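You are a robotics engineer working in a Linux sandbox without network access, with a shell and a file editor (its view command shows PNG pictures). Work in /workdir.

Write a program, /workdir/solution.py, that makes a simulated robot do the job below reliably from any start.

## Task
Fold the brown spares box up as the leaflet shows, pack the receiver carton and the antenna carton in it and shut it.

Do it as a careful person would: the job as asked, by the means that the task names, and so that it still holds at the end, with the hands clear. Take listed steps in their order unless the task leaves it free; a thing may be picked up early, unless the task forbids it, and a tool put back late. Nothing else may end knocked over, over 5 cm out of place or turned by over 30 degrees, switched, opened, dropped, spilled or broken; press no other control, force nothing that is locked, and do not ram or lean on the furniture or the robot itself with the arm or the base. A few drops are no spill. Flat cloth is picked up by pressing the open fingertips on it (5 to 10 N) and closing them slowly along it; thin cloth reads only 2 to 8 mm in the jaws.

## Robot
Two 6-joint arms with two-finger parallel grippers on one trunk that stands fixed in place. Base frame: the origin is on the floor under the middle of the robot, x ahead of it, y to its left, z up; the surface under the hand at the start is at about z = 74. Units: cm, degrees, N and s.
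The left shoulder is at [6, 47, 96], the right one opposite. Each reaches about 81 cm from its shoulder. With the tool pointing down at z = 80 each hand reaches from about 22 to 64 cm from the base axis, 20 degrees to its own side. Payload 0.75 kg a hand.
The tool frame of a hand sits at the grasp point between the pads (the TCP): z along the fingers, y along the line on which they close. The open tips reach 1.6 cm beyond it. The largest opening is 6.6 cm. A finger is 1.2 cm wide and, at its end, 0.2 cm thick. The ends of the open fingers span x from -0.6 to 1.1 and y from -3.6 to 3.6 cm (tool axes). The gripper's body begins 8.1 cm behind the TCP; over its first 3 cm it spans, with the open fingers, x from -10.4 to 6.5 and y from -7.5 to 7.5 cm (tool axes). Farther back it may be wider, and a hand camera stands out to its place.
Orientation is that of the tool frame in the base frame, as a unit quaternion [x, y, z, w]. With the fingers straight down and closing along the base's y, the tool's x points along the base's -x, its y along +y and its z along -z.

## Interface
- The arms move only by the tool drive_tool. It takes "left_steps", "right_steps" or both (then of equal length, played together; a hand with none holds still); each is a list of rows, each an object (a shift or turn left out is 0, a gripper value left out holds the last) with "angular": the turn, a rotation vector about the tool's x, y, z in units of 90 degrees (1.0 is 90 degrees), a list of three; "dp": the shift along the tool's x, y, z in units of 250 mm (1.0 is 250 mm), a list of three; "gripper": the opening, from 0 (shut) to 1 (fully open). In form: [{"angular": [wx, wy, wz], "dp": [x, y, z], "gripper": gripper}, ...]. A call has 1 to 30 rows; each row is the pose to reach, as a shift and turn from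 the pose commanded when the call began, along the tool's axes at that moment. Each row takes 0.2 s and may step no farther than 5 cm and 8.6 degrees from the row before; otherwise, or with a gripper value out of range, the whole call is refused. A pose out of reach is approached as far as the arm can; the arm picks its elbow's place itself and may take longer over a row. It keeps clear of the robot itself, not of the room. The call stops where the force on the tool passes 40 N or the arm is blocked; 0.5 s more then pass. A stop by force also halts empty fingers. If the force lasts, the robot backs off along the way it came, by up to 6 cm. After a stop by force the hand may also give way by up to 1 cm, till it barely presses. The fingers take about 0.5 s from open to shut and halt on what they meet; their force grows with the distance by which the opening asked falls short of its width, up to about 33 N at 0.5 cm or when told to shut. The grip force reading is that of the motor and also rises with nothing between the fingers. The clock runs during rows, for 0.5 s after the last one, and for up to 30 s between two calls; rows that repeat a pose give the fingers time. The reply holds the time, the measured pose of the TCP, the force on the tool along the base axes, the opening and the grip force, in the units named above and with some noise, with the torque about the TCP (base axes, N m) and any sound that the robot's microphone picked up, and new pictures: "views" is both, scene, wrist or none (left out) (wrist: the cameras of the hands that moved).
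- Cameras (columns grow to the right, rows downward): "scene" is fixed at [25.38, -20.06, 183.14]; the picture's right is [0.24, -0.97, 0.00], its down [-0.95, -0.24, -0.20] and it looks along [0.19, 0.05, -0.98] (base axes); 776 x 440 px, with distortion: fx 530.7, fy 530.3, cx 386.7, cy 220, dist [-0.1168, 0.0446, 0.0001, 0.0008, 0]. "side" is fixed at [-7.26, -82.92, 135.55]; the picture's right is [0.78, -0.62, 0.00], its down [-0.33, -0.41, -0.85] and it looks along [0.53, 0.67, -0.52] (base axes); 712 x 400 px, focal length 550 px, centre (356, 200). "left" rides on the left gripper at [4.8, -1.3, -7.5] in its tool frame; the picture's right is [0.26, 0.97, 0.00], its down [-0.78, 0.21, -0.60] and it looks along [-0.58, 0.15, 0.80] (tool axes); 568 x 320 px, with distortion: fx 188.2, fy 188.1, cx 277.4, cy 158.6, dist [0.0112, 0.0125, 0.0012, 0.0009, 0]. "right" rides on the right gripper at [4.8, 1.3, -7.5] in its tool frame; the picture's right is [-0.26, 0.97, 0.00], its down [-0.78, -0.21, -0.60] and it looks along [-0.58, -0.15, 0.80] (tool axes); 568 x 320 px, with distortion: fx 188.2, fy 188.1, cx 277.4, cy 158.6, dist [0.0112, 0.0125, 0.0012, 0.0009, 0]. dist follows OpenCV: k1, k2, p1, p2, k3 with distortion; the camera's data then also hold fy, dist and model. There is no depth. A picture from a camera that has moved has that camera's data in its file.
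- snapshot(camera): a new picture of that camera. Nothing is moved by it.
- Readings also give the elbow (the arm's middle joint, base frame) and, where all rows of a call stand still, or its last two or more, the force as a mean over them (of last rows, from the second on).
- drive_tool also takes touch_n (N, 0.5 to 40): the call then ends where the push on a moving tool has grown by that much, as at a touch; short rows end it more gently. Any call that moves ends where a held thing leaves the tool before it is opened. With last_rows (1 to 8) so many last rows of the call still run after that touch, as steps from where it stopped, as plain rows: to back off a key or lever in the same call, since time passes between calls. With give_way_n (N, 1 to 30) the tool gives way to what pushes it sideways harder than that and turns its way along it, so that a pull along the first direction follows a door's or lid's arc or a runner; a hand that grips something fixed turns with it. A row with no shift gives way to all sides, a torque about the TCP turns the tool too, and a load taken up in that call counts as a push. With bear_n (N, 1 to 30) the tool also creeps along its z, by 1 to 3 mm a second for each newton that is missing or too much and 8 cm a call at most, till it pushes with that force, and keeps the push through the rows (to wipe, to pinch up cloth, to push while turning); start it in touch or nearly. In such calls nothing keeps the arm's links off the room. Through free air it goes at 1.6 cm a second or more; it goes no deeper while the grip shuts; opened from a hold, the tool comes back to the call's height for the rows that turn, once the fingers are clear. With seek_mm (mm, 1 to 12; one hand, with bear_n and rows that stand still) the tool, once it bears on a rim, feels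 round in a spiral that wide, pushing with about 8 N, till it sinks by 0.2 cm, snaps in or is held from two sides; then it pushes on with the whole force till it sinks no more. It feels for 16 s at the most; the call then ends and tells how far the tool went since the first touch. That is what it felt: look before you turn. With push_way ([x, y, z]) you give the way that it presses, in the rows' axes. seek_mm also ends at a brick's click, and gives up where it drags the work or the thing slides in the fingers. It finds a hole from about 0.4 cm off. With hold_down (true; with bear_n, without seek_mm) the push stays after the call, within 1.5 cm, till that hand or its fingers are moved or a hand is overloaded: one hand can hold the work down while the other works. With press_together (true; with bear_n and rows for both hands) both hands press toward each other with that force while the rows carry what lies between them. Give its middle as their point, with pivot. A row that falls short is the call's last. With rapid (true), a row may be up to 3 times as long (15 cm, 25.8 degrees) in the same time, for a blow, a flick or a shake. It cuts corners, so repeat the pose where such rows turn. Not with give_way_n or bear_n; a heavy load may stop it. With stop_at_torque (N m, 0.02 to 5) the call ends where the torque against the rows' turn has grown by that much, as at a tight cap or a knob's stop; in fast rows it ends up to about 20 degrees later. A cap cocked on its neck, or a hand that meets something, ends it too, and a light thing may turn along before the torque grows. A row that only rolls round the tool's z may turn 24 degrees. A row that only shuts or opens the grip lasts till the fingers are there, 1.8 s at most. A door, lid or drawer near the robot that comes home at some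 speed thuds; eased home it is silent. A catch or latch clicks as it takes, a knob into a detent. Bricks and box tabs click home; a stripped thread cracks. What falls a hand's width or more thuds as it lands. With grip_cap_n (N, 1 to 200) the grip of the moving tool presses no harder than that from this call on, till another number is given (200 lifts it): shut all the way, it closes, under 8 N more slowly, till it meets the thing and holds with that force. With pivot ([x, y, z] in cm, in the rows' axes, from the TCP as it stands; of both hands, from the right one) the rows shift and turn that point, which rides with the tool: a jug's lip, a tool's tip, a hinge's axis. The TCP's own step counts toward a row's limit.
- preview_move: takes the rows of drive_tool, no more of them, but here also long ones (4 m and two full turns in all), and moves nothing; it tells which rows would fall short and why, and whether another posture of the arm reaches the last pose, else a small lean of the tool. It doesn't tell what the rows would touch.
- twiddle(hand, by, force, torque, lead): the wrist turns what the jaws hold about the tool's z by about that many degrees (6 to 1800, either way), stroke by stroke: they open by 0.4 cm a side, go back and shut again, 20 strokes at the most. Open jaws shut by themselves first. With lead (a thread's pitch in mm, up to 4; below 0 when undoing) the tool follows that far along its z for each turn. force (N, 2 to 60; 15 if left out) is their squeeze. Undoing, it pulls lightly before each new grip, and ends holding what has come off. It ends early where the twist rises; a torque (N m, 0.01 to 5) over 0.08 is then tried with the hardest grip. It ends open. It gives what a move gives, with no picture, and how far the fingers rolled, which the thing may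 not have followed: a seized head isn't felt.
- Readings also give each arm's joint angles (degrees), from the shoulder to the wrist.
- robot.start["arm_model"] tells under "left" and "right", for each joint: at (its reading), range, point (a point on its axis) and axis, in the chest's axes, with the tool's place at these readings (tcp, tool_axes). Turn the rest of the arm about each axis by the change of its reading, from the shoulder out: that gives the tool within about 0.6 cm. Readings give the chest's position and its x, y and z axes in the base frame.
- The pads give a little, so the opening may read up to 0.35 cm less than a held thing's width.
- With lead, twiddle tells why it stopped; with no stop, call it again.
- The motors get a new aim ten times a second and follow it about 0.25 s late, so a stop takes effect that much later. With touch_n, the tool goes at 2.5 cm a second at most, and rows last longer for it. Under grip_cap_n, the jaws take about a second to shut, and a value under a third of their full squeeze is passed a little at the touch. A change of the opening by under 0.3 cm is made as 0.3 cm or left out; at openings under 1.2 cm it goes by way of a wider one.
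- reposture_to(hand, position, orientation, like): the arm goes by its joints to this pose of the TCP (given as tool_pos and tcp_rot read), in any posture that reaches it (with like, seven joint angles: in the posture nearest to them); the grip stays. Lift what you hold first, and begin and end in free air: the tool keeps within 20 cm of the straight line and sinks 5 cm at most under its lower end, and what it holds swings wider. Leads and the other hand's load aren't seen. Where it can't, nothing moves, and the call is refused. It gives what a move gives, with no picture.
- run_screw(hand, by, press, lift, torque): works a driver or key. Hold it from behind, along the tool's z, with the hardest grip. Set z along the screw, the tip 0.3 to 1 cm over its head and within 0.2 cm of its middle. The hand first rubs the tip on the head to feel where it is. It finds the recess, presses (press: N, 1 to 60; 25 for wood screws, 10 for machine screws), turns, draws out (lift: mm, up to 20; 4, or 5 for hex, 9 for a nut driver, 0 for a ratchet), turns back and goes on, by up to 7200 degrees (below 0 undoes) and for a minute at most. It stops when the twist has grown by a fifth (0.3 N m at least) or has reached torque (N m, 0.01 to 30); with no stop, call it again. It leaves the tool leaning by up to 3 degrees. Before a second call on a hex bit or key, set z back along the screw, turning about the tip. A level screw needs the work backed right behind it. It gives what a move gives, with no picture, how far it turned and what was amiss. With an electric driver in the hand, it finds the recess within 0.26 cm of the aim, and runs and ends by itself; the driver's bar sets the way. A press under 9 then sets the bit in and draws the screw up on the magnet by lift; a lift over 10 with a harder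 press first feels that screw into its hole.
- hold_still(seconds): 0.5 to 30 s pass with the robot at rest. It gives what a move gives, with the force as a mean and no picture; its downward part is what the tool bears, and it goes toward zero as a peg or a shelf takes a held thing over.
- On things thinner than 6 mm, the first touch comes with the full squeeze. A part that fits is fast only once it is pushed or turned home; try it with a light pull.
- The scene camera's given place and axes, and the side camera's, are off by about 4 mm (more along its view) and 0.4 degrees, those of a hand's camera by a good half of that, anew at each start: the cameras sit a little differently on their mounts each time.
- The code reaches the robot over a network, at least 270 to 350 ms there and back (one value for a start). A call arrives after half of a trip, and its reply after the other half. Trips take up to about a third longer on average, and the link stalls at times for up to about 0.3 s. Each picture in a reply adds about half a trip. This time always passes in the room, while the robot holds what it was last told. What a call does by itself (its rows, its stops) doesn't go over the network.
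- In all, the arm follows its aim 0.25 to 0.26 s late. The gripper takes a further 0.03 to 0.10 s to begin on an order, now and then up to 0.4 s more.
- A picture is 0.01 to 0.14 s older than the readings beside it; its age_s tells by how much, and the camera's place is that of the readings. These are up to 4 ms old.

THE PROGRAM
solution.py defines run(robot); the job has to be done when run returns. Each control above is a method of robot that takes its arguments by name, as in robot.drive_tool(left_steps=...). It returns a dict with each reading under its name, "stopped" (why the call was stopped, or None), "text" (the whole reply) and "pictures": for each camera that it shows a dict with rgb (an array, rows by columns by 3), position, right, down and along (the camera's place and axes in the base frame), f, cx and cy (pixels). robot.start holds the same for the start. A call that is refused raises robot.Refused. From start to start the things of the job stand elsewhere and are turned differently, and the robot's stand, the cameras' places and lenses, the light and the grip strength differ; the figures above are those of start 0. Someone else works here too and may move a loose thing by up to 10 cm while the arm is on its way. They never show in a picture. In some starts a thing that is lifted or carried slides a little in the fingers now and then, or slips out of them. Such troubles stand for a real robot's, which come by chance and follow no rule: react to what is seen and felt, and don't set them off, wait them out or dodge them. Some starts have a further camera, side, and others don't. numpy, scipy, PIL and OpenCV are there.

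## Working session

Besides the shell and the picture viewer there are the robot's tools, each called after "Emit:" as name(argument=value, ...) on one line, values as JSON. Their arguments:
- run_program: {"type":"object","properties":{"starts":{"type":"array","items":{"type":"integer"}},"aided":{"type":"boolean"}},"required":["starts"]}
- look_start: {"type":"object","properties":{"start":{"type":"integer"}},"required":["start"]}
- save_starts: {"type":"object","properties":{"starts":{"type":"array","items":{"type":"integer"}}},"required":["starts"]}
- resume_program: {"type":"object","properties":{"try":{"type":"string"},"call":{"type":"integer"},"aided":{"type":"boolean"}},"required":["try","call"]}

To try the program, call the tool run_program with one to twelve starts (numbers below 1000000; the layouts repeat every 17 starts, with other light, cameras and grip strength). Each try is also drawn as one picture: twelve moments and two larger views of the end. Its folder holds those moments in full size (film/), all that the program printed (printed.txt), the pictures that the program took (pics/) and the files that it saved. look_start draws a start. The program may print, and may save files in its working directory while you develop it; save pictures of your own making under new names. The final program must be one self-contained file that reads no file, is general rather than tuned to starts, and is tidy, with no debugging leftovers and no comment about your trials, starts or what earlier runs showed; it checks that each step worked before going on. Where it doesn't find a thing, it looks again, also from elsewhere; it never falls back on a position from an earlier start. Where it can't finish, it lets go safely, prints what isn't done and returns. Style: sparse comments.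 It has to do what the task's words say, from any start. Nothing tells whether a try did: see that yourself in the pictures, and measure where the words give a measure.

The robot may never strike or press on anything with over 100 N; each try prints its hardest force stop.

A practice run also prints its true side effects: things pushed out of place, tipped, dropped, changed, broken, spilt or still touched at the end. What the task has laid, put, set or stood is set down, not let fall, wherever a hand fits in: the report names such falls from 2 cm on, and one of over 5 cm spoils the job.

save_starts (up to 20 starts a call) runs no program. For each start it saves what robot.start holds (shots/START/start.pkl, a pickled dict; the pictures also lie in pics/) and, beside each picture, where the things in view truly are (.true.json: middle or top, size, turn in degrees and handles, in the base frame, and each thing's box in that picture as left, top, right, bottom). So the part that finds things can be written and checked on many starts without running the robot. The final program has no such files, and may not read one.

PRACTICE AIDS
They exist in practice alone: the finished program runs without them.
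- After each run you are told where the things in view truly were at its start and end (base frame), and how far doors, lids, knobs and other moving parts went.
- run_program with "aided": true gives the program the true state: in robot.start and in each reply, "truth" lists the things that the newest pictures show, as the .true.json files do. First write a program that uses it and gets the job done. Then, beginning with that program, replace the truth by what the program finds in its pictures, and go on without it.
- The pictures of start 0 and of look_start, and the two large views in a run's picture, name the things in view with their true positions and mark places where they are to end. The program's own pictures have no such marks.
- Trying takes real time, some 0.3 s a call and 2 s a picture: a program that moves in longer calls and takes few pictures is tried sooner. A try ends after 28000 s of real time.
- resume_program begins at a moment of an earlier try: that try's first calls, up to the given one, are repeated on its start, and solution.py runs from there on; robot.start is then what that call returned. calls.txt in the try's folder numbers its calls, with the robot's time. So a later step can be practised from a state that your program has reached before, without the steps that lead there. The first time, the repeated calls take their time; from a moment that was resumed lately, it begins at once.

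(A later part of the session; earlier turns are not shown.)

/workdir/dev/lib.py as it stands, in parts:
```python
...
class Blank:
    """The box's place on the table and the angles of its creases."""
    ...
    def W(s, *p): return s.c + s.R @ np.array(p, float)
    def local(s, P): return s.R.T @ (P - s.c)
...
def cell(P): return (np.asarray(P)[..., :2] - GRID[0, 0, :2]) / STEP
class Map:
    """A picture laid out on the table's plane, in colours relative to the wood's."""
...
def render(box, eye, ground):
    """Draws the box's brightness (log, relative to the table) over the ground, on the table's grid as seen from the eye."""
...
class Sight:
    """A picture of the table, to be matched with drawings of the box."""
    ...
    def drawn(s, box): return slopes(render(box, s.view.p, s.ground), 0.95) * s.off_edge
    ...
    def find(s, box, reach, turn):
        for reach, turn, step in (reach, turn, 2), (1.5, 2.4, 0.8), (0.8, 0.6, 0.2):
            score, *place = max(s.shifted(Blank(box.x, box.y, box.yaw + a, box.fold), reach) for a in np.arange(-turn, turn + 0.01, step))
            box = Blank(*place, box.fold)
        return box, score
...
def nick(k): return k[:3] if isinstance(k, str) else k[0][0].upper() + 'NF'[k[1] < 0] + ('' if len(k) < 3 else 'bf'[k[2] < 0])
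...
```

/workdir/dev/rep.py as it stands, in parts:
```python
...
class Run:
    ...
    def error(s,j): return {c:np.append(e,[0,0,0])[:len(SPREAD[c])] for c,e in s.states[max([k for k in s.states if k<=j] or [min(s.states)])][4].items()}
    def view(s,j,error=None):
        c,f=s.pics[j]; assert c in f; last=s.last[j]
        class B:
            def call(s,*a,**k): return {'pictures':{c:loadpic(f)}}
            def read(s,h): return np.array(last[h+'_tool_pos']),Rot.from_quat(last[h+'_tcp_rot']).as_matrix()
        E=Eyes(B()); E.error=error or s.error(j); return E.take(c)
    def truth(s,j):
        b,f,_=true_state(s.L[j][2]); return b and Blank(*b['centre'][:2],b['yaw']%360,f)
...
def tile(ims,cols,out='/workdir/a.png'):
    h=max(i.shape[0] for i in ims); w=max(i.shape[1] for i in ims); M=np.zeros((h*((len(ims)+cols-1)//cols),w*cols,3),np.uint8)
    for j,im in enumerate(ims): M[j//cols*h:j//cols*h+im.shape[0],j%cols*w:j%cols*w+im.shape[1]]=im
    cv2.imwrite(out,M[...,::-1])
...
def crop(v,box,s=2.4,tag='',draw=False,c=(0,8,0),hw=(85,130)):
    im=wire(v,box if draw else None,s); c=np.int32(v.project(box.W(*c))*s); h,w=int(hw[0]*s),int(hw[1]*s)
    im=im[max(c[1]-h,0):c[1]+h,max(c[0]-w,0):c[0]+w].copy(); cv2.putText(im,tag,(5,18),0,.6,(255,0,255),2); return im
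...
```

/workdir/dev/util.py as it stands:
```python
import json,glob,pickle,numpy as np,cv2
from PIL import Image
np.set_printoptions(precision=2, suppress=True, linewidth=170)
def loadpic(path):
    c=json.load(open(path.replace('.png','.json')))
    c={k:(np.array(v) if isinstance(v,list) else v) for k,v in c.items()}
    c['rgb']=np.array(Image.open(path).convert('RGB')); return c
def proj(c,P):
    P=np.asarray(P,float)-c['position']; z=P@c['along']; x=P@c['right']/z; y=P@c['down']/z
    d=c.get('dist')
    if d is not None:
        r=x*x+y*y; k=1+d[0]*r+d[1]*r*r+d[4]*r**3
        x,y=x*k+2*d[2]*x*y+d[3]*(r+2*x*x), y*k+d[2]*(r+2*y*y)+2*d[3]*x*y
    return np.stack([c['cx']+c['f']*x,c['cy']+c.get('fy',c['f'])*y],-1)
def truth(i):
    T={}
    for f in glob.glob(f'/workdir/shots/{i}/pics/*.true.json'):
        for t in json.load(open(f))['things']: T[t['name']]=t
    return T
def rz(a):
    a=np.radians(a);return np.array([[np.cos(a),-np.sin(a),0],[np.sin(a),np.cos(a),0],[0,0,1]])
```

```bash
cd /workdir; ls runs | tail -6; python3 dev/brief.py 062_start23 | cut -c1-260
```

```text
058_start0
059_start29
060_start21
061_start46
062_start18
062_start23
#### /workdir/runs/062_start23
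== [0] find the blank
[3] look 0.67 (40.8,-3.2,145) d(0.2,0.6,-1) 
== [3] learn the arms' errors
[31] look 0.67 (40.8,-3.2,145) d(0.2,0.6,-1) 
calibrated [229, 117, 106, 67, 87, 73, 44, 75, 87, 150, 148] 0.91 [ 0.61  0.06  0.08 -1.56 -1.2   0.82 -0.28  0.22  0.14] [-0.55 -0.25 -0.39  3.76  3.18 -0.12  0.95 -0.09 -0.05]
  edge 19.25 dense [-0.01 -0.16  0.  ]
[32] calibrated 
== [32] put the receiver carton aside
[34] scene receiver 31.0 25.5 66 0.75
[36] hover receiver 31.2 25.5 66 0.84 ([31.0, 24.7, 74.8], 65.0)
== [50] put the antenna carton aside
[52] scene antenna 43.5 31.5 150 0.72
[54] hover antenna 44.0 31.0 153 0.78 ([43.6, 30.9, 74.8], 153.0)
== [68] lay the blank square
[70] look 0.71 (40.8,-3.2,145) d(-0.2,0.4,-1) 
[81] look 0.71 (35.7,-7.3,145) d(-0.2,0.4,-0) 
[92] look 0.69 (34.5,-8.2,145) d(-0.2,0.4,-0) 
[111] look 0.72 (38.0,-8.7,168) d(-0.0,0.4,1) 
[122] look 0.70 (34.7,-8.2,169) 
[141] look 0.70 (36.0,-8.5,178) d(0.0,0.4,0) 
[152] look 0.67 (34.5,-8.4,178) d(0.0,0.4,0) 
== [152] learn the arms' errors
[194] look 0.68 (34.5,-8.4,178) d(0.0,0.4,0) 
calibrated [224, 107, 128, 91, 91, 76, 93, 68, 110, 49, 51, 101, 65, 96, 88, 84, 114, 110, 186] 0.88 [ 0.51  0.   -0.01 -1.61 -1.19  0.71 -0.33  0.17 -0.01] [-0.78 -0.4  -0.64  3.9   3.62 -0
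  edge 19.5 dense [ 0.01 -0.12  0.  ]
[195] calibrated 
== [195] fold the far side up
208 rolled -0.16 0.16 0.09 5.7 4.4 5.67 4.2, 5.64 2.3, 5.64 2.3, 5.42 0.1 (34.2,-8.5,177) d(0.4,0.4,-1) 
!! [210] the card slipped out of the pinch
[211] (33.9,-8.5,177) d(0.7,0.5,-1) 
[216] look 0.66 (33.9,-8.5,177) d(0.1,0.4,-0) 
  believed {}
[218] hover (1, 0) (33.9,-8.5,177) d(0.1,0.4,-0) 
232 rolled -0.14 0.32 0.15 6.14 9.3 6.11 8.5, 6.08 9.1, 6.04 9.0, 5.98 7.5, 5.92 5.1, 5.61 5.5, 5.46 5.2 (33.5,-8.6,177) d(0.5,0.5,-0) SF=44
[236] look 0.46 (33.2,-8.7,177) d(1.3,0.4,2) 
  [238] confirm 0.49 0.40
[249] mid [-0.86 0.22 0.14] (33.2,-8.8,177) d(1.3,0.5,2) SF=80
[255] over [0.18 0.16 0.04] (33.1,-8.8,176) d(1.4,0.5,1) SF=123
[261] look 0.33 SF:40 (33.1,-8.8,176) d(-0.0,0.4,-1) 
!! [261] the card did not stay folded
[262] (33.1,-8.8,176) d(-0.0,0.4,-1) 
[263] look 0.69 (33.1,-8.8,176) d(-0.0,0.4,-1) 
  believed {'SF': 40}
[276] mid [-0.58 0.25 -0.27] (33.1,-8.8,176) d(-0.0,0.4,-1) SF=99
[282] over [ 0.09 -0.05 0.1 ] (33.1,-8.8,176) d(-0.0,0.4,-1) SF=135
[288] look 0.53 SF:50 (33.0,-8.8,176) d(0.1,0.4,-1) 
== [288] fold the near side up
[299] look 0.66 (38.7,-8.0,174) d(0.0,0.4,0) 
[318] look 0.67 (40.0,-7.9,177) d(0.0,0.4,-1) 
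[329] look 0.63 (38.8,-8.3,177) d(0.0,0.4,-1) 
[332] hover (1, 0) (38.8,-8.3,177) d(0.0,0.4,-1) SF=79
346 rolled 0.09 0.01 0.1 6.17 9.5 6.17 9.3, 6.14 9.2, 6.08 8.9, 6.04 8.1, 6.01 5.9, 5.86 7.1, 5.8 5.3 SN=46
[351] look 0.59 (39.1,-8.1,177) d(-0.0,0.4,-0) 
[364] mid [ 0.92 -0.17 -0.13] (39.2,-8.2,177) d(-0.1,0.5,-0) SN=92
[370] over [-0.19 -0.13 -0.04] (39.2,-8.2,177) d(-0.1,0.5,-0) SN=136 ENf=-3 ENb=-3
[376] look 0.63 SN:74 (39.2,-8.2,177) d(0.5,0.3,-0) 
== [376] start the inner wall
[387] look 0.71 (38.3,0.4,178) d(0.3,0.4,0) 
[389] hover (0, -1) (38.3,0.4,178) d(0.3,0.4,0) SN=79
403 rolled -0.06 0.01 0.08 5.95 9.3 5.95 9.7, 5.83 10.0, 5.83 9.3, 5.8 8.8, 5.77 8.5, 5.74 6.9, 5.7 4.9 (38.4,0.2,178) d(0.2,0.6,0) top=10 inn=36
[407] look 0.67 (38.6,0.0,177) d(0.3,0.4,0) inn=14
== [407] fold the back ears in
  [416] NOTE ["right hand : row 3 (row 3: the arm would meet the robot's body; short by 0.3 cm and 0.0 degrees)"]
  [417] NOTE ["right hand : row 1 (row 1: the arm would meet the robot's body; short by 1.7 cm and 1.0 degrees)"]
  [418] NOTE ["right hand : row 1 (row 1: the arm would meet the robot's body; short by 3.2 cm and 1.0 degrees)"]
  [419] NOTE ["right hand : row 1 (row 1: the arm would meet the robot's body; short by 3.5 cm and 1.0 degrees)"]
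  [420] NOTE ["right hand : row 1 (row 1: the arm would meet the robot's body; short by 3.4 cm and 1.0 degrees)"]
  [421] NOTE ["right hand : row 1 (row 1: the arm would meet the robot's body; short by 3.5 cm and 1.0 degrees)"]
  [422] NOTE ["right hand : row 1 (row 1: the arm would meet the robot's body; short by 3.9 cm and 1.0 degrees)"]
  [423] NOTE ["right hand : row 1 (row 1: the arm would meet the robot's body; short by 4.6 cm and 0.0 degrees)"]
[426] ear [-0.01 -0.05 -0.08] (38.6,-0.1,177) d(0.3,0.5,0) SN=75 ENb=144
[432] ear [-0.01 0.19 -0.08] (38.6,-0.1,177) d(0.3,0.5,0) SF=76 ENb=78 EFb=146
[438] look 0.72 ENb:79 EFb:79 (38.6,0.0,178) 
== [438] fold the front ears in
[450] ear [ 0.18 -0.21 -0.3 ] ENf=151 EFb=79
[456] ear [ 0.13 -0. -0.07] ENf=82 EFf=147
[461] look 0.70 ENf:79 EFf:90 (38.8,0.5,178) 
== [461] roll the front wall over
[473] up SN=74 ENf=87 EFf=87 fro=81 top=8 inn=26
[476] rest ENf=82 EFf=80 fro=39 inn=16
[483] braced [-0.22 4.08 4.17] 2.36 0.1 SN=90 SF=92 ENf=86 EFf=88 EFb=81 fro=35
[486] up ENf=90 EFf=90 fro=90 inn=24
  left the tool
[494] rolled [-4.46 -0.08 0.63] 4.0 1.8 top=97 inn=39
  left the tool
[502] shut 1.71 [-3.99 -7.93 2.06] 22.9 (38.8,0.3,179) d(0.0,0.4,1) EFb=78 top=80 inn=88
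[510] landed [ 4.75 -8.17 5.96] [-4.09 -8.8 2.03] SF=88 top=73 inn=107
  [512] NOTE ['heard: click, click']
[513] pressed [ 4.72 -8.12 5.74] [-1.1, 0.9, 21.5] [-3.93 -8.96 0.68] [0.7, -1.3, 8.6] 5.4 top=90 inn=90
[522] open 4.99 [-4.06 -6.98 1.54] 0.1 
[525] look 0.76 fro:90 (38.9,0.5,179) 
== [525] fold the back wall up
[537] ear [ 0.09 0.2 -0.28] ENb=160
[543] ear [ 0.5 -0.1 -0.12] ENb=88 EFb=158
[549] look 0.76 ENb:89 EFb:89 (39.0,0.4,178) 
[561] look 0.78 (34.3,7.5,182) 
[563] hover (0, -1) EFb=87
571 rolled -0.01 0.64 -0.01 4.96 6.7 4.65 0.1 (34.4,7.3,182) d(0.1,0.4,0) fla=2
!! [573] the card slipped out of the pinch
[574] 
[579] look 0.77 (34.3,7.7,182) 
  believed {'SF': 89, 'SN': 89, 'inn': 92, 'ENb': 89, 'EFb': 89, 'ENf': 90, 'EFf': 90, 'fro': 90, 'top': 88}
[591] ear [-0.04 0.16 -0.5 ] ENb=156
[597] ear [ 0.2 -0.19 -0.19] ENb=90 EFb=165
[603] look 0.77 ENb:89 EFb:89 (34.3,7.8,182) 
[605] hover (0, -1) EFb=94
619 rolled 0.01 -0.09 0.12 5.27 9.2 5.27 9.7, 5.24 9.6, 5.18 9.4, 5.15 8.5, 5.12 6.4, 5.05 5.2, 4.93 7.3 fla=48
[623] look 0.72 fla=22
[634] up 88 bac=88 lid=12 fla=28
[646] look 0.73 fla=23
== [646] fold the far wing in
663 rolled -0.06 0.1 0.17 4.87 6.2 4.84 4.6, 4.8 4.0, 4.8 3.6, 4.77 2.6, 4.65 8.9, 4.62 8.2, 4.62 7.7 (34.0,8.4,181) d(0.7,0.3,-1) t1 WF=41
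[668] look 0.70 (34.0,8.4,181) 
[683] over [-0.07 0.09 -0.11] WF=162
[690] look 0.73 WF:91 (34.1,8.3,181) 
== [690] fold the near wing in
[702] look 0.76 (38.2,8.3,179) 
[705] hover (1, 0) EFb=91 bac=2 lid=-2 WF=90
719 rolled 0.17 -0.06 0.08 5.49 8.7 5.46 10.1, 5.42 9.3, 5.39 9.5, 5.33 7.9, 5.3 6.1, 5.18 7.8, 5.12 4.9 WN=48
[724] look 0.77 WN=21
[740] over [-0.35 -0.31 0.1 ] WN=163
[748] look 0.80 WN:91 WN=91
== [748] fold the flap in
[763] over [-0.14 0.1 -0.02] fla=102
[772] look 0.75 fla=55
[772] flap 50 [ 6 10 1 0 1] 
== [772] pack the receiver carton
[774] hover receiver 30.0 53.2 0 0.86 ([29.4, 52.7, 74.8], 0.0)
[791] look 0.78 (38.7,8.5,179) 
  carton [0.62 2.67 0.  ] 0 0.7402115 (([0.66, 3.37, 1.1 ]), (-179.79999999999995), 0)
== [791] pack the antenna carton
[793] hover antenna 30.0 43.2 0 0.81 ([29.6, 42.8, 74.8], 0.0)
[810] look 0.76 (38.7,8.5,179) 
  carton [-0.25 -3.35  0.  ] 177 0.46834975 (([ 0.18, -2.54,  1.1 ]), (-179.79999999999995), 0)
== [810] shut the lid
[821] up bac=90 lid=12 fla=69
[823] rest fla=55
[826] up 
[828] bent lid=28
[834] watch 61 55 (38.7,8.6,179) d(0.1,0.4,0) lid=63
[837] horn [-0.05 -7.84 6.43] lid=65 fla=98
[839] in [-0.02 -7.49 5.12] lid=69 fla=105
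[841] in [-0.02 -7.46 5.09] lid=74 fla=107
[844] watch 78.0 90 (38.9,9.1,180) d(0.1,0.4,0) lid=78 fla=97
[847] shut [ 0.15 -6.23 5.75] (38.9,9.1,180) d(0.1,0.4,0) bac=88 lid=93 fla=86
[853] look 0.94 bac:90 lid:90 (38.9,9.1,180) 
```

```bash
cd /workdir; python3 dev/brief.py 062_start18 | cut -c1-260 | grep -v "NOTE \[\"" 
```

```text
#### /workdir/runs/062_start18
== [0] find the blank
[3] look 0.63 (31.5,-18.0,202) d(1.5,-0.3,0) 
== [3] learn the arms' errors
[31] look 0.64 (31.5,-18.0,202) d(1.5,-0.3,-0) 
calibrated [200, 80, 88, 94, 89, 56, 37, 19, 91, 142, 130] 0.91 [-0.31  0.06  0.05 -0.11  0.22  2.56  0.18  0.06  0.26] [-1.14 -0.12 -0.06  4.04  0.45 -0.17  0.59 -0.05  0.03]
  edge 20.25 dense [-0.06 -0.01  0.  ]
[32] calibrated (31.5,-18.0,202) d(0.4,0.1,-0) 
== [32] put the receiver carton aside
[34] scene receiver 29.0 21.2 78 0.84
[36] hover receiver 28.8 21.5 78 0.82 ([28.6, 20.9, 74.8], 79.0)
[40] gripped 5.06 15.1 [-0.03 0.06 0.39] (31.5,-18.0,202) d(0.4,0.1,-0) 
[47] down 5.06 15.4 [-0.13 -0.02 0.42] (31.5,-18.0,202) d(0.4,0.1,-0) 
== [50] put the antenna carton aside
[52] scene antenna 39.5 15.2 54 0.80
[54] hover antenna 39.5 15.2 54 0.65 ([39.2, 14.9, 74.8], 54.0)
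[58] gripped 4.05 15.6 [-0.06 0.02 0.4 ] (31.5,-18.0,202) d(0.4,0.1,-0) 
[65] down 4.05 15.4 [ 0.26 -0.03 0.45] (31.5,-18.0,202) d(0.4,0.1,-0) 
== [68] lay the blank square
[70] look 0.65 (31.5,-18.0,202) d(0.4,0.1,-0) 
[81] look 0.72 (34.8,-8.3,192) 
[100] look 0.72 (35.0,-8.6,181) 
[111] look 0.69 (33.9,-8.5,182) d(0.4,0.2,1) 
== [111] learn the arms' errors
[151] look 0.69 (33.9,-8.5,182) d(0.4,0.2,0) 
calibrated [234, 117, 136, 102, 93, 90, 105, 75, 114, 69, 61, 102, 63, 104, 89, 76, 125, 109, 169] 0.87 [-0.15 -0.17  0.17 -0.01  0.23  2.65  0.19  0.16  0.02] [-1.19 -0.15  0.07  4.    0.41
  edge 19.25 dense [ 0.08 -0.12  0.  ]
[152] calibrated 
== [152] fold the far side up
169 rolled -0.14 0.25 0.18 6.09 9.8 6.07 8.7, 6.03 10.2, 5.98 8.9, 5.88 5.7, 5.8 6.3, 5.4 4.2, 5.38 7.6 (33.2,-8.7,181) d(0.8,0.3,-1) SF=41
[174] look 0.62 (33.3,-8.7,181) 
[187] mid [-0.99 0.51 0.11] (33.1,-8.9,180) d(0.4,0.3,-1) SF=90
[193] over [ 0.26 -0.23 0.26] (33.1,-8.9,180) d(0.4,0.3,-1) SF=134
[200] look 0.79 SF:74 (33.1,-8.9,180) 
== [200] fold the near side up
[211] look 0.77 (38.3,-7.8,178) 
[214] hover (1, 0) SF=78
222 rolled 0.77 -0.03 -0.01 5.78 5.2 5.44 0.1 
!! [224] the card slipped out of the pinch
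[225] 
[231] look 0.77 (38.3,-7.7,178) 
  believed {'SF': 74}
248 rolled 0.06 0.01 0.17 5.98 10.9 5.96 9.8, 5.94 9.3, 5.9 8.7, 5.88 7.3, 5.84 6.5, 5.75 6.7, 5.63 6.0 SN=45
[253] look 0.72 (38.8,-7.6,177) 
[266] mid [ 1.08 -0.19 -0.21] (38.9,-7.9,177) d(-0.3,0.4,-1) SN=84
[272] over [-0.11 -0.06 0.06] (39.0,-7.9,178) d(-0.4,0.4,0) SN=130
[278] look 0.60 SN:60 (39.0,-7.9,178) 
== [278] start the inner wall
[289] look 0.79 (38.6,0.5,178) 
[291] hover (0, -1) SN=75
305 rolled 0.22 -0.16 0.05 6.11 9.2 6.09 10.6, 6.07 10.4, 6.05 9.5, 6.03 8.9, 5.98 7.6, 5.92 6.4, 5.84 6.1 top=11 inn=36
[309] look 0.79 inn=14
== [309] fold the back ears in
[324] ear [-0.01 -0.02 -0.02] (38.7,0.1,177) d(-0.1,0.4,-1) SN=71 ENb=148
[330] ear [-0.01 -0.01 -0.02] (38.7,0.1,177) d(-0.1,0.4,-1) SF=74 ENb=80 EFb=143
[336] look 0.75 ENb:79 EFb:79 (38.7,0.1,177) 
== [336] fold the front ears in
[348] ear [-0.04 -0.12 -0.02] ENf=146 EFb=77
[354] ear [ 0.02 -0.05 -0.08] ENf=79 EFf=145
[359] look 0.78 ENf:79 EFf:79 (38.8,0.2,177) 
== [359] roll the front wall over
[371] up ENf=86 EFf=86 fro=80 top=8 inn=28
[374] rest ENf=79 EFf=78 fro=39 inn=17
[381] braced [-0.45 4.17 4.09] 2.33 0.1 SN=92 SF=92 ENf=88 EFf=88 fro=32
[384] up ENf=90 EFf=90 fro=90 inn=25
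  left the tool
[392] rolled [-4.28 -0.07 0.23] 4.16 1.5 SN=90 SF=90 top=97 inn=41
  left the tool
[401] shut 0.84 [-3.87 -8.26 1.94] 27.0 SN=88 ENb=77 EFb=74 top=72 inn=108
[409] landed [ 4.67 -8.13 6.19] [-3.91 -8.5 1.98] 
  [411] NOTE ['heard: click, click']
[412] pressed [ 4.67 -7.99 5.98] [2.8, 4.5, 17.8] [-3.69 -8.56 1.03] [-0.1, -1.3, 9.8] 8.0 top=89 inn=91
[421] open 5.0 [-4.1 -6.95 1.5 ] 0.1 
[424] look 0.81 fro:90 (38.8,0.2,178) 
== [424] fold the back wall up
[436] ear [-0.01 0.28 -0.36] ENb=168
[442] ear [ 0.1 -0.13 -0.09] ENb=92 EFb=158
[448] look 0.80 ENb:89 EFb:89 (38.9,0.1,178) 
[460] look 0.80 (34.4,7.9,180) 
[462] hover (0, -1) EFb=86
470 rolled 0.23 0.83 0.03 4.94 4.6 4.6 0.0 
!! [472] the card slipped out of the pinch
[473] 
[478] look 0.79 (34.5,8.1,180) 
  believed {'SF': 89, 'SN': 89, 'inn': 92, 'ENb': 89, 'EFb': 89, 'ENf': 90, 'EFf': 90, 'fro': 90, 'top': 88}
[490] ear [-0.39 0.3 -0.38] ENb=157
[496] ear [ 0.18 0. -0.01] ENb=92 EFb=156
[502] look 0.81 ENb:89 EFb:89 (34.5,8.0,180) 
[504] hover (0, -1) EFb=90
518 rolled -0.14 -0.05 0.15 5.23 10.1 5.19 13.7, 5.17 12.4, 5.12 11.3, 5.1 7.3, 5.04 8.0, 5.0 7.3, 4.89 6.3 fla=46
[522] look 0.79 fla=20
[533] up 88 bac=88 lid=12 fla=26
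[545] look 0.78 fla=22
== [545] fold the far wing in
556 rolled -0.26 -0.02 0.03 4.83 2.8 4.62 0.1 (34.1,8.5,180) d(0.5,0.1,-0) t1 
!! [558] the card slipped out of the pinch
[559] (34.1,8.5,179) d(0.5,0.1,-1) 
[565] look 0.79 (34.1,8.5,179) 
  believed {'SF': 89, 'SN': 89, 'inn': 92, 'ENb': 89, 'EFb': 89, 'ENf': 90, 'EFf': 90, 'fro': 90, 'top': 88, 'fla': 21}
582 rolled -0.05 0.36 0.15 5.75 10.0 5.71 9.0, 5.67 9.7, 5.63 10.0, 5.56 6.5, 5.04 5.8, 4.68 3.7, 4.62 7.2 (33.5,8.5,178) d(0.5,0.1,-1) t1 WF=43
[587] look 0.78 (33.5,8.5,178) 
[602] over [ 0.03 -0. -0. ] (33.7,8.1,177) d(-0.3,0.4,-1) t1 WF=164
[610] look 0.79 WF:91 (33.7,8.1,177) 
== [610] fold the near wing in
[622] look 0.78 (38.3,8.7,175) 
[625] hover (1, 0) bac=2 lid=-2 WF=91
637 rolled -0.54 -0.43 0.06 4.87 1.9 4.79 0.1 (39.6,8.9,175) d(-1.3,-0.3,-1) 
!! [639] the card slipped out of the pinch
[640] (39.5,8.9,175) d(-1.2,-0.3,-1) 
[646] look 0.79 (39.5,8.9,175) 
  believed {'SF': 89, 'SN': 89, 'inn': 92, 'ENb': 89, 'EFb': 89, 'ENf': 90, 'EFf': 90, 'fro': 90, 'top': 88, 'fla': 21, 'WF': 91}
[658] look 0.78 (38.9,8.1,175) 
675 rolled 0.07 -0.02 0.15 5.19 10.6 5.17 9.9, 5.14 9.8, 5.12 9.3, 5.06 7.4, 5.04 6.5, 4.96 5.9, 4.85 6.7 WN=47
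[680] look 0.78 (39.4,8.4,176) 
[696] over [-0.06 -0.18 0.05] WN=160
[704] look 0.80 WN:91 (39.4,8.3,175) 
== [704] fold the flap in
[719] over [-0.12 -0.04 -0.09] WN=89 fla=104
[728] look 0.78 fla=55
[728] flap 45 [30 29 0 14 22] 
== [728] pack the receiver carton
[730] hover receiver 30.2 53.0 0 0.84 ([29.6, 52.8, 74.8], 0.0)
[747] look 0.80 (39.4,8.2,175) 
  carton [0.11 3.04 0.  ] 177 0.76581985 (([0.59, 3.33, 1.1 ]), (-0.7280052024111967), 0)
== [747] pack the antenna carton
[749] hover antenna 30.0 43.0 0 0.75 ([29.4, 42.8, 74.8], 0.0)
[766] look 0.78 (39.4,8.2,175) 
  carton [ 0.33 -3.22  0.  ] 174 0.65646327 (([ 0.64, -2.6 ,  1.1 ]), (-180.7280052024112), 0)
== [766] shut the lid
[777] up bac=90 lid=13 fla=70
[779] rest fla=56
[782] up 
[784] bent lid=28
[790] watch 64 55 lid=64
[793] horn [ 0.01 -7.58 6.5 ] fla=103
[795] in [ 0.04 -7.22 5.18] lid=68 fla=109
[797] in [ 0.04 -7.21 5.11] lid=72
[800] watch 76 90 lid=79 fla=96
[803] shut [ 0.2 -6.24 5.91] lid=92 fla=88
[809] look 0.85 bac:90 lid:90 (39.4,8.6,176) 
```

```bash
cd /workdir; grep -h "rolled \[" runs/0{57,58,61}*/dbg.txt | grep -v "top=9" | cut -c1-260; cat dev/rep.py; cat dev/tips.py
```

```text
[478] rolled [-0.08  0.55  0.09] [array([0.02, 0.06, 0.04]), 4.97, 8.5, (4.94, 7.9), (4.92, 7.0), (4.9, 6.3), (4.87, 5.3), (4.83, 9.8), (4.79, 8.3), (4.74, 6.7)] | (39.7,7.9,180) d(-0.0,-0.1,-1) SN=89 SF=89 ENf=90 ENb=91 EFb=88 fro=90 top=89 fla=43
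[534] rolled [-0.36  0.12  0.11] [array([-0.13, -0.02, -0.01]), 5.57, 9.2, (5.55, 9.9), (5.52, 8.5), (5.47, 9.9), (5.41, 7.6), (5.35, 5.9), (5.17, 5.3), (4.53, 0.0)] | (39.4,8.1,180) d(0.1,-0.2,-1) SN=89 SF=89 ENb=91 EFf=90 EFb=88 inn=90 WF=18 fla=20
[234] rolled [-0.51  0.39  0.1 ] [array([-0.09,  0.02, -0.04]), 6.08, 9.5, (6.04, 9.5), (6.0, 9.3), (6.0, 8.2), (5.97, 7.5), (5.62, 5.7), (5.55, 4.2), (5.36, 7.1)] | (34.0,-8.2,176) d(0.2,-0.1,-1) SF=41
[324] rolled [ 0.07 -0.03  0.  ] [array([ 0.01,  0.03, -0.1 ]), 6.19, 9.7, (6.19, 9.2), (6.16, 9.4), (6.12, 8.7), (6.08, 8.3), (6.0, 6.2), (5.24, 0.1)] | (38.7,-7.8,175) d(0.0,-0.1,-0) SN=14 SF=75
[592] rolled [-0.33  0.28  0.02] [array([-0.11,  0.07, -0.03]), 5.05, 6.2, (5.02, 5.9), (5.02, 4.9), (4.98, 4.0), (4.98, 4.2), (4.75, 6.0), (4.67, 4.1), (4.64, 8.0)] | (34.5,8.4,179) d(0.1,-0.2,-1) SN=89 SF=89 ENb=87 EFf=90 EFb=89 WF=42 fla=20
[649] rolled [0.68 0.12 0.01] [array([ 0.18,  0.24, -0.08]), 5.24, 10.1, (5.21, 9.7), (5.21, 9.6), (5.17, 8.6), (5.09, 7.2), (5.05, 6.5), (5.02, 6.8), (4.83, 6.1)] | (38.1,8.8,176) d(0.2,-0.4,-1) t1 SN=89 SF=89 ENf=90 ENb=87 EFb=89 inn=88 WN=45 WF=88 fla=20
import sys,glob,os; sys.path.insert(0,'/workdir/dev')
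from lib import *
import lib
from util import loadpic
lib.dbg=print
class Run:
    def __init__(s,name):
        s.dir=sorted(glob.glob(f'/workdir/runs/{name}*'))[0]; s.L=L=pickle.load(open(s.dir+'/log.pkl','rb'))
        files=[f for f in glob.glob(s.dir+'/pics/*.png') if not f.split('/')[-1].startswith('000')]
        files.sort(key=lambda f:int(f.split('/')[-1].split('_')[0]))
        idx=[(j,c) for j,e in enumerate(L) if e[0]!='start' for c in e[2]['cams']]
        s.pics=dict((j,(c,f)) for (j,c),f in zip(idx,files[len(files)-len(idx):])); s.last=[]; last={}
        for e in L: last={**last,**e[2]}; s.last.append(last)
        s.states={j:pickle.loads(e[2]['state']) for j,e in enumerate(L) if 'state' in e[2]}
    def error(s,j): return {c:np.append(e,[0,0,0])[:len(SPREAD[c])] for c,e in s.states[max([k for k in s.states if k<=j] or [min(s.states)])][4].items()}
    def view(s,j,error=None):
        c,f=s.pics[j]; assert c in f; last=s.last[j]
        class B:
            def call(s,*a,**k): return {'pictures':{c:loadpic(f)}}
            def read(s,h): return np.array(last[h+'_tool_pos']),Rot.from_quat(last[h+'_tcp_rot']).as_matrix()
        E=Eyes(B()); E.error=error or s.error(j); return E.take(c)
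    def truth(s,j):
        b,f,_=true_state(s.L[j][2]); return b and Blank(*b['centre'][:2],b['yaw']%360,f)
    def box(s,j):
        k=max(i for i in range(j+1) if 'box' in s.L[i][2]); return Blank(**s.L[k][2]['box'])
def tile(ims,cols,out='/workdir/a.png'):
    h=max(i.shape[0] for i in ims); w=max(i.shape[1] for i in ims); M=np.zeros((h*((len(ims)+cols-1)//cols),w*cols,3),np.uint8)
    for j,im in enumerate(ims): M[j//cols*h:j//cols*h+im.shape[0],j%cols*w:j%cols*w+im.shape[1]]=im
    cv2.imwrite(out,M[...,::-1])
def wire(v,box,s=1.4,tag=''):
    im=cv2.resize(v.rgb.astype(np.uint8),None,fx=s,fy=s,interpolation=cv2.INTER_CUBIC)
    if box:
        F=box.frames()
        for k,(R,t) in F.items():
            P=BORDERS[k][:,0]@R.T+t; ok=box.depth(v.p,P,F,k)>0.99
            for q in v.project(P[ok]): cv2.circle(im,tuple(np.int32((q+.5)*s-.5)),1,(255,0,255),-1)
    cv2.putText(im,tag,(5,18),0,.6,(255,0,255),2); return im
def crop(v,box,s=2.4,tag='',draw=False,c=(0,8,0),hw=(85,130)):
    im=wire(v,box if draw else None,s); c=np.int32(v.project(box.W(*c))*s); h,w=int(hw[0]*s),int(hw[1]*s)
    im=im[max(c[1]-h,0):c[1]+h,max(c[0]-w,0):c[0]+w].copy(); cv2.putText(im,tag,(5,18),0,.6,(255,0,255),2); return im
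if __name__=='__main__':
    # rep.py RUN cols [w]call...   (w: draw believed box with true folds)
    r=Run(sys.argv[1]); ims=[]
    for a in sys.argv[3:]:
        j=int(a.strip('w')); v=r.view(j); b=r.box(j); t=r.truth(j)
        if t: b.fold={**b.fold,**t.fold}
        ims.append(crop(v,b,2.2,str(j),'w' in a) if v.cam=='scene' else wire(v,b if 'w' in a else None,1.0+0.4*('w' in a),str(j)))
    tile(ims,int(sys.argv[2]))
import sys; sys.path.insert(0,'/workdir/dev')
from rep import *
r=Run(sys.argv[1]); h=sys.argv[2]
for j in range(int(sys.argv[3]),int(sys.argv[4])+1):
    e=r.L[j]; l=r.last[j]
    if e[0]=='snapshot' or h+'_steps' not in e[1]: continue
    p,R=true_pose(h,ik(h,np.array(l[h+'_tool_pos']),Rot.from_quat(l[h+'_tcp_rot']).as_matrix()),e[5][h]); b=r.box(j); a=e[4][h]
    print(j,len(e[1][h+'_steps']),'tip',b.local(p+R@[.4,0,1.6]),'aim',b.local(a[0]+a[1]@[.4,0,1.6]),'F',b.R.T@l[h+'_wrist_force'],'w',l[h+'_grip_width'],e[2].get('stopped') or '')
```

```bash
cd /workdir; python3 dev/rep.py 062_start23 3 216 236 w236 261 288 299 && echo ok
```

```text
ok
```

View /workdir/a.png

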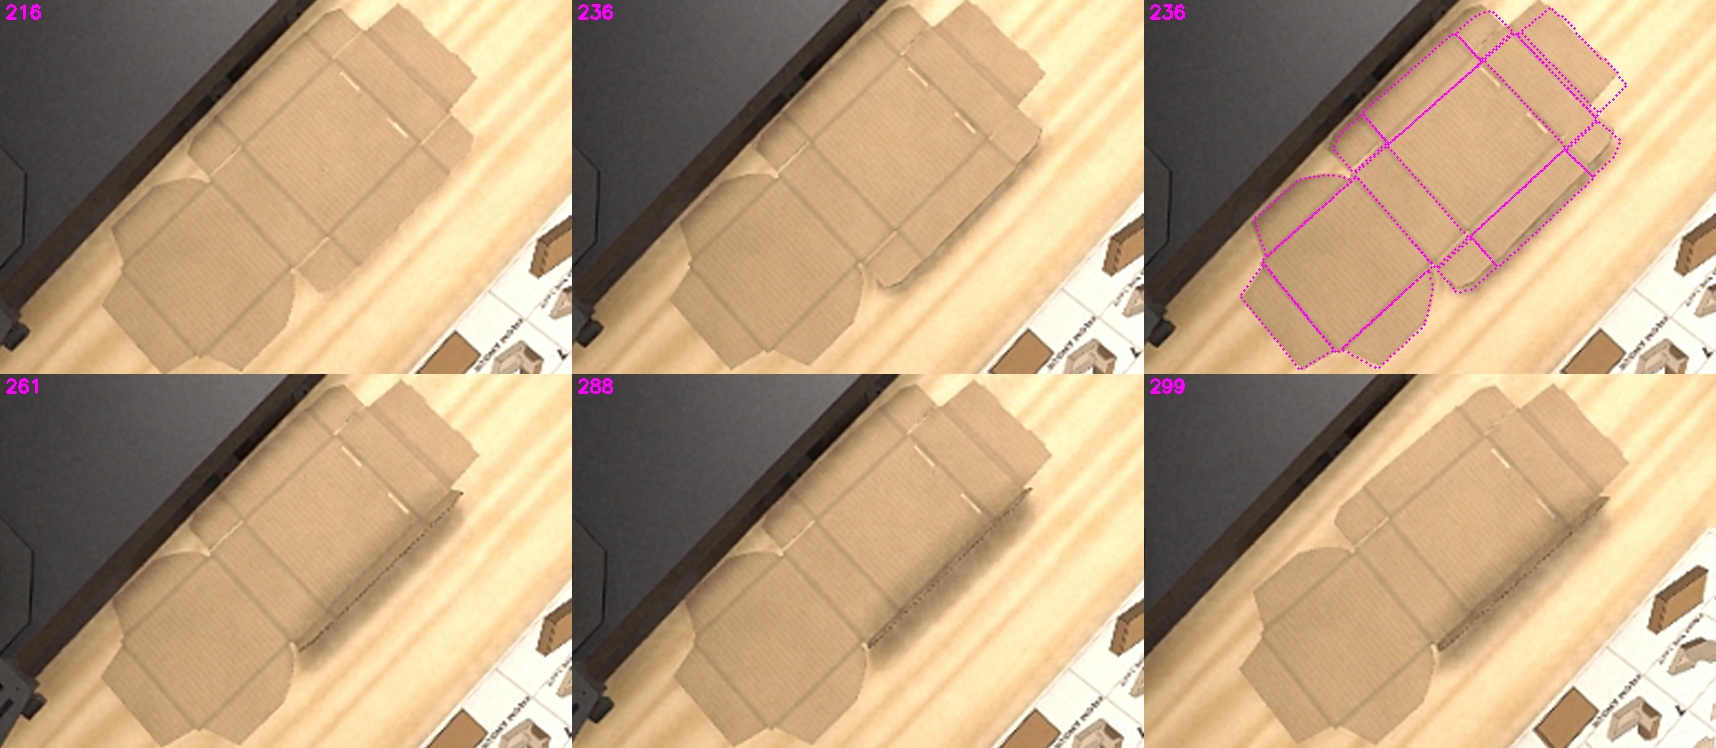

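```bash
cd /workdir; ls runs | tail -22 | tr '\n' ' '; cat > dev/looks.py <<'E'
import sys; sys.path.insert(0,'/workdir/dev')
from rep import *
def looks(name):
    """every scene look of a run: call, view, believed box, true box with the last known true folds"""
    r=Run(name); out=[]; fold={}
    for j,e in enumerate(r.L):
        if e[0]=='start': continue
        t=r.truth(j)
        if 'box' in e[2] and j in r.pics and r.pics[j][0]=='scene' and t and e[2]['box']['x']:
            out.append((j,t))
    return r,out
if __name__=='__main__':
    for n in sys.argv[1:]:
        r,o=looks(n); print(n,len(o),[(j,{nick(k):round(a) for k,a in t.fold.items() if abs(a)>3 and k[0]=='side'}) for j,t in o if 10<t.fold.get(('side',-1),0)<30 or 10<t.fold.get(('side',1),0)<30 or 10<t.fold.get('inner',0)<30 and t.fold.get(('ear',1,1),0)<30])
E
python3 dev/looks.py 046 049 050 052 057 061 062_start18 062_start23 2>&1 | cut -c1-400
```

```text
044_start10 045_start0 045_start13 046_start0 046_start13 047_start13 048_start13 049_start13 050_start13 051_start0 052_start0 053_start0 054_start0 055_start0 056_start0 057_start0 058_start0 059_start29 060_start21 061_start46 062_start18 062_start23 046 18 [(323, {})]
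049 0 []
050 26 []
052 22 [(317, {}), (364, {})]
057 49 []
061 52 [(385, {}), (409, {}), (432, {})]
062_start18 50 [(309, {}), (336, {}), (359, {})]
062_start23 53 [(407, {}), (438, {}), (461, {})]
```

```bash
cd /workdir; cat > dev/x1.py <<'E'
import sys; sys.path.insert(0,'/workdir/dev')
from looks import *
ims=[]
for n in ['046_start0','046_start13','061','062_start18','062_start23']:
    r,o=looks(n)
    pick=[]
    for want in (lambda f:f.get(('side',-1))==19, lambda f:f.get(('side',1))==19, lambda f:f.get(('side',1),0)>39):
        c=[(j,t) for j,t in o if want(r.L[j][2]['box']['fold'])]
        if c:
            j,t=c[0]; ims.append(crop(r.view(j),t,1.9,f'{n} {j}',hw=(75,135)))
        else: ims.append(np.zeros((5,5,3),np.uint8))
tile(ims,3)
E
python3 dev/x1.py && echo ok
```

```text
ok
```

View /workdir/a.png

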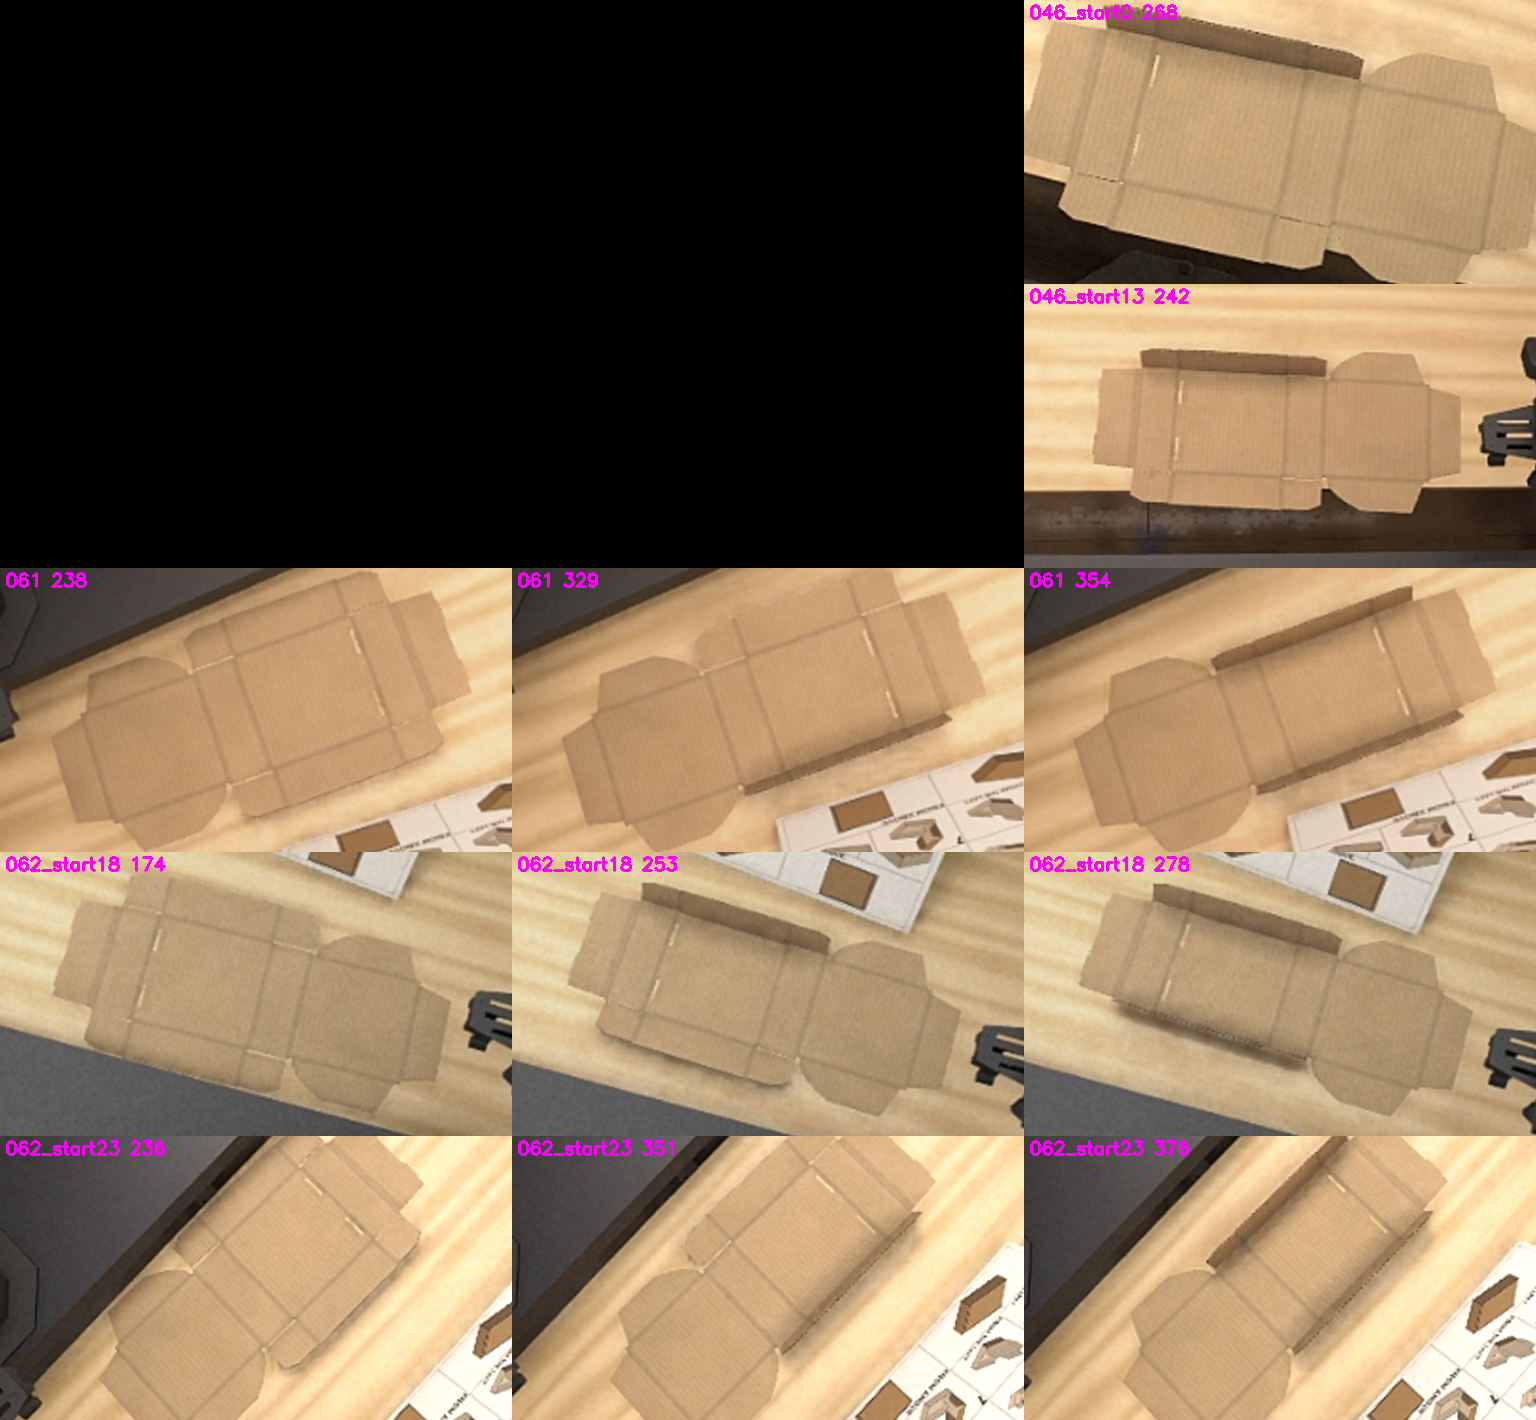

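```bash
cd /workdir; cat > dev/x2.py <<'E'
import sys,time; sys.path.insert(0,'/workdir/dev')
from looks import *
D=[]
for n in ['057','058','061','062_start18','062_start23','050','052','046_start13']:
    r,o=looks(n)
    for j,t in o:
        try: v=r.view(j)
        except Exception as e: continue
        b=Blank(**r.L[j][2]['box']); edge=r.states[max([k for k in r.states if k<=j] or [min(r.states)])][6]
        if edge is None or not r.error(j)['scene'].any(): continue
        D.append((n,j,v,b,t,edge))
pickle.dump(D,open('/workdir/dev/looks.pkl','wb')); print(len(D))
n,j,v,b,t,edge=[d for d in D if d[:2]==('062_start23',288)][0]
S=Sight(v,edge); t0=time.time(); S.find(b,13,14); print(time.time()-t0); t0=time.time(); render(b,v.p,S.ground); print(time.time()-t0);t0=time.time(); S.drawn(b); print(time.time()-t0)
# brightness profile across the far side
for key in [('062_start23',236),('062_start23',288),('062_start18',278),('062_start18',253),('061',354),('061',238)]:
    n,j,v,b,t,edge=[d for d in D if d[:2]==key][0]; M=Map(v); u=1 if '18' in n else -1
    xs=np.arange(2,22,.5); print(key,t.local(v.p),np.int32(100*np.array([np.mean([M.lum[tuple(np.int32(cell(t.W(u*x,y,0))+.5))] for y in np.arange(-5,5,.5)]) for x in xs])))
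E
python3 dev/x2.py
```

```text
271
0.5098223686218262
0.007794857025146484
0.009472846984863281
('062_start23', 236) [-16.02   6.29 100.19] [-18 -18 -18 -18 -18 -18 -19 -19 -19 -19 -19 -20 -25 -24 -20 -19 -19 -19 -19 -20 -20 -20 -19 -30 -35 -32 -20  -9  -3   0   1   1   0  -3  -2   0   1   1   2   2]
('062_start23', 288) [-16.32   5.9  100.19] [-20 -19 -19 -19 -19 -21 -23 -26 -29 -31 -34 -37 -45 -53 -52 -47 -46 -42 -37 -31 -23 -13  -4   0   0  -2  -4  -3  -1   0   0   1   0  -2  -3   0   0   1   1   2]
('062_start18', 278) [ 42.13  11.31 141.24] [-17 -18 -18 -18 -18 -19 -21 -24 -28 -32 -37 -44 -55 -60 -69 -61 -45 -24 -13 -12 -12 -10  -9  -8  -8  -8  -8  -8  -8  -7  -7 -10 -13 -15 -17 -34 -71 -79 -78 -78]
('062_start18', 253) [ 41.71  12.33 141.24] [-17 -17 -18 -18 -18 -18 -19 -19 -19 -19 -19 -23 -28 -24 -21 -21 -20 -19 -20 -20 -19 -21 -44 -47 -32 -23 -17 -13 -10  -7  -8 -11 -13 -15 -20 -48 -76 -79 -79 -79]
('061', 354) [-14.14   7.26 137.11] [-18 -18 -18 -18 -18 -19 -21 -24 -27 -30 -33 -36 -45 -57 -55 -46 -24 -18 -15 -13 -13 -12 -12 -13 -13 -24 -39 -38 -38 -37 -37 -37 -29  -7 -12  -3 -11 -20 -23 -23]
('061', 238) [-19.09   6.32 137.11] [-19 -19 -18 -18 -18 -19 -19 -19 -20 -19 -19 -20 -25 -26 -22 -21 -21 -21 -21 -21 -21 -21 -21 -26 -20 -13  -7  -2   0   0  -1  -2  -5  -9  -9 -26 -37 -36 -36 -36]
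```

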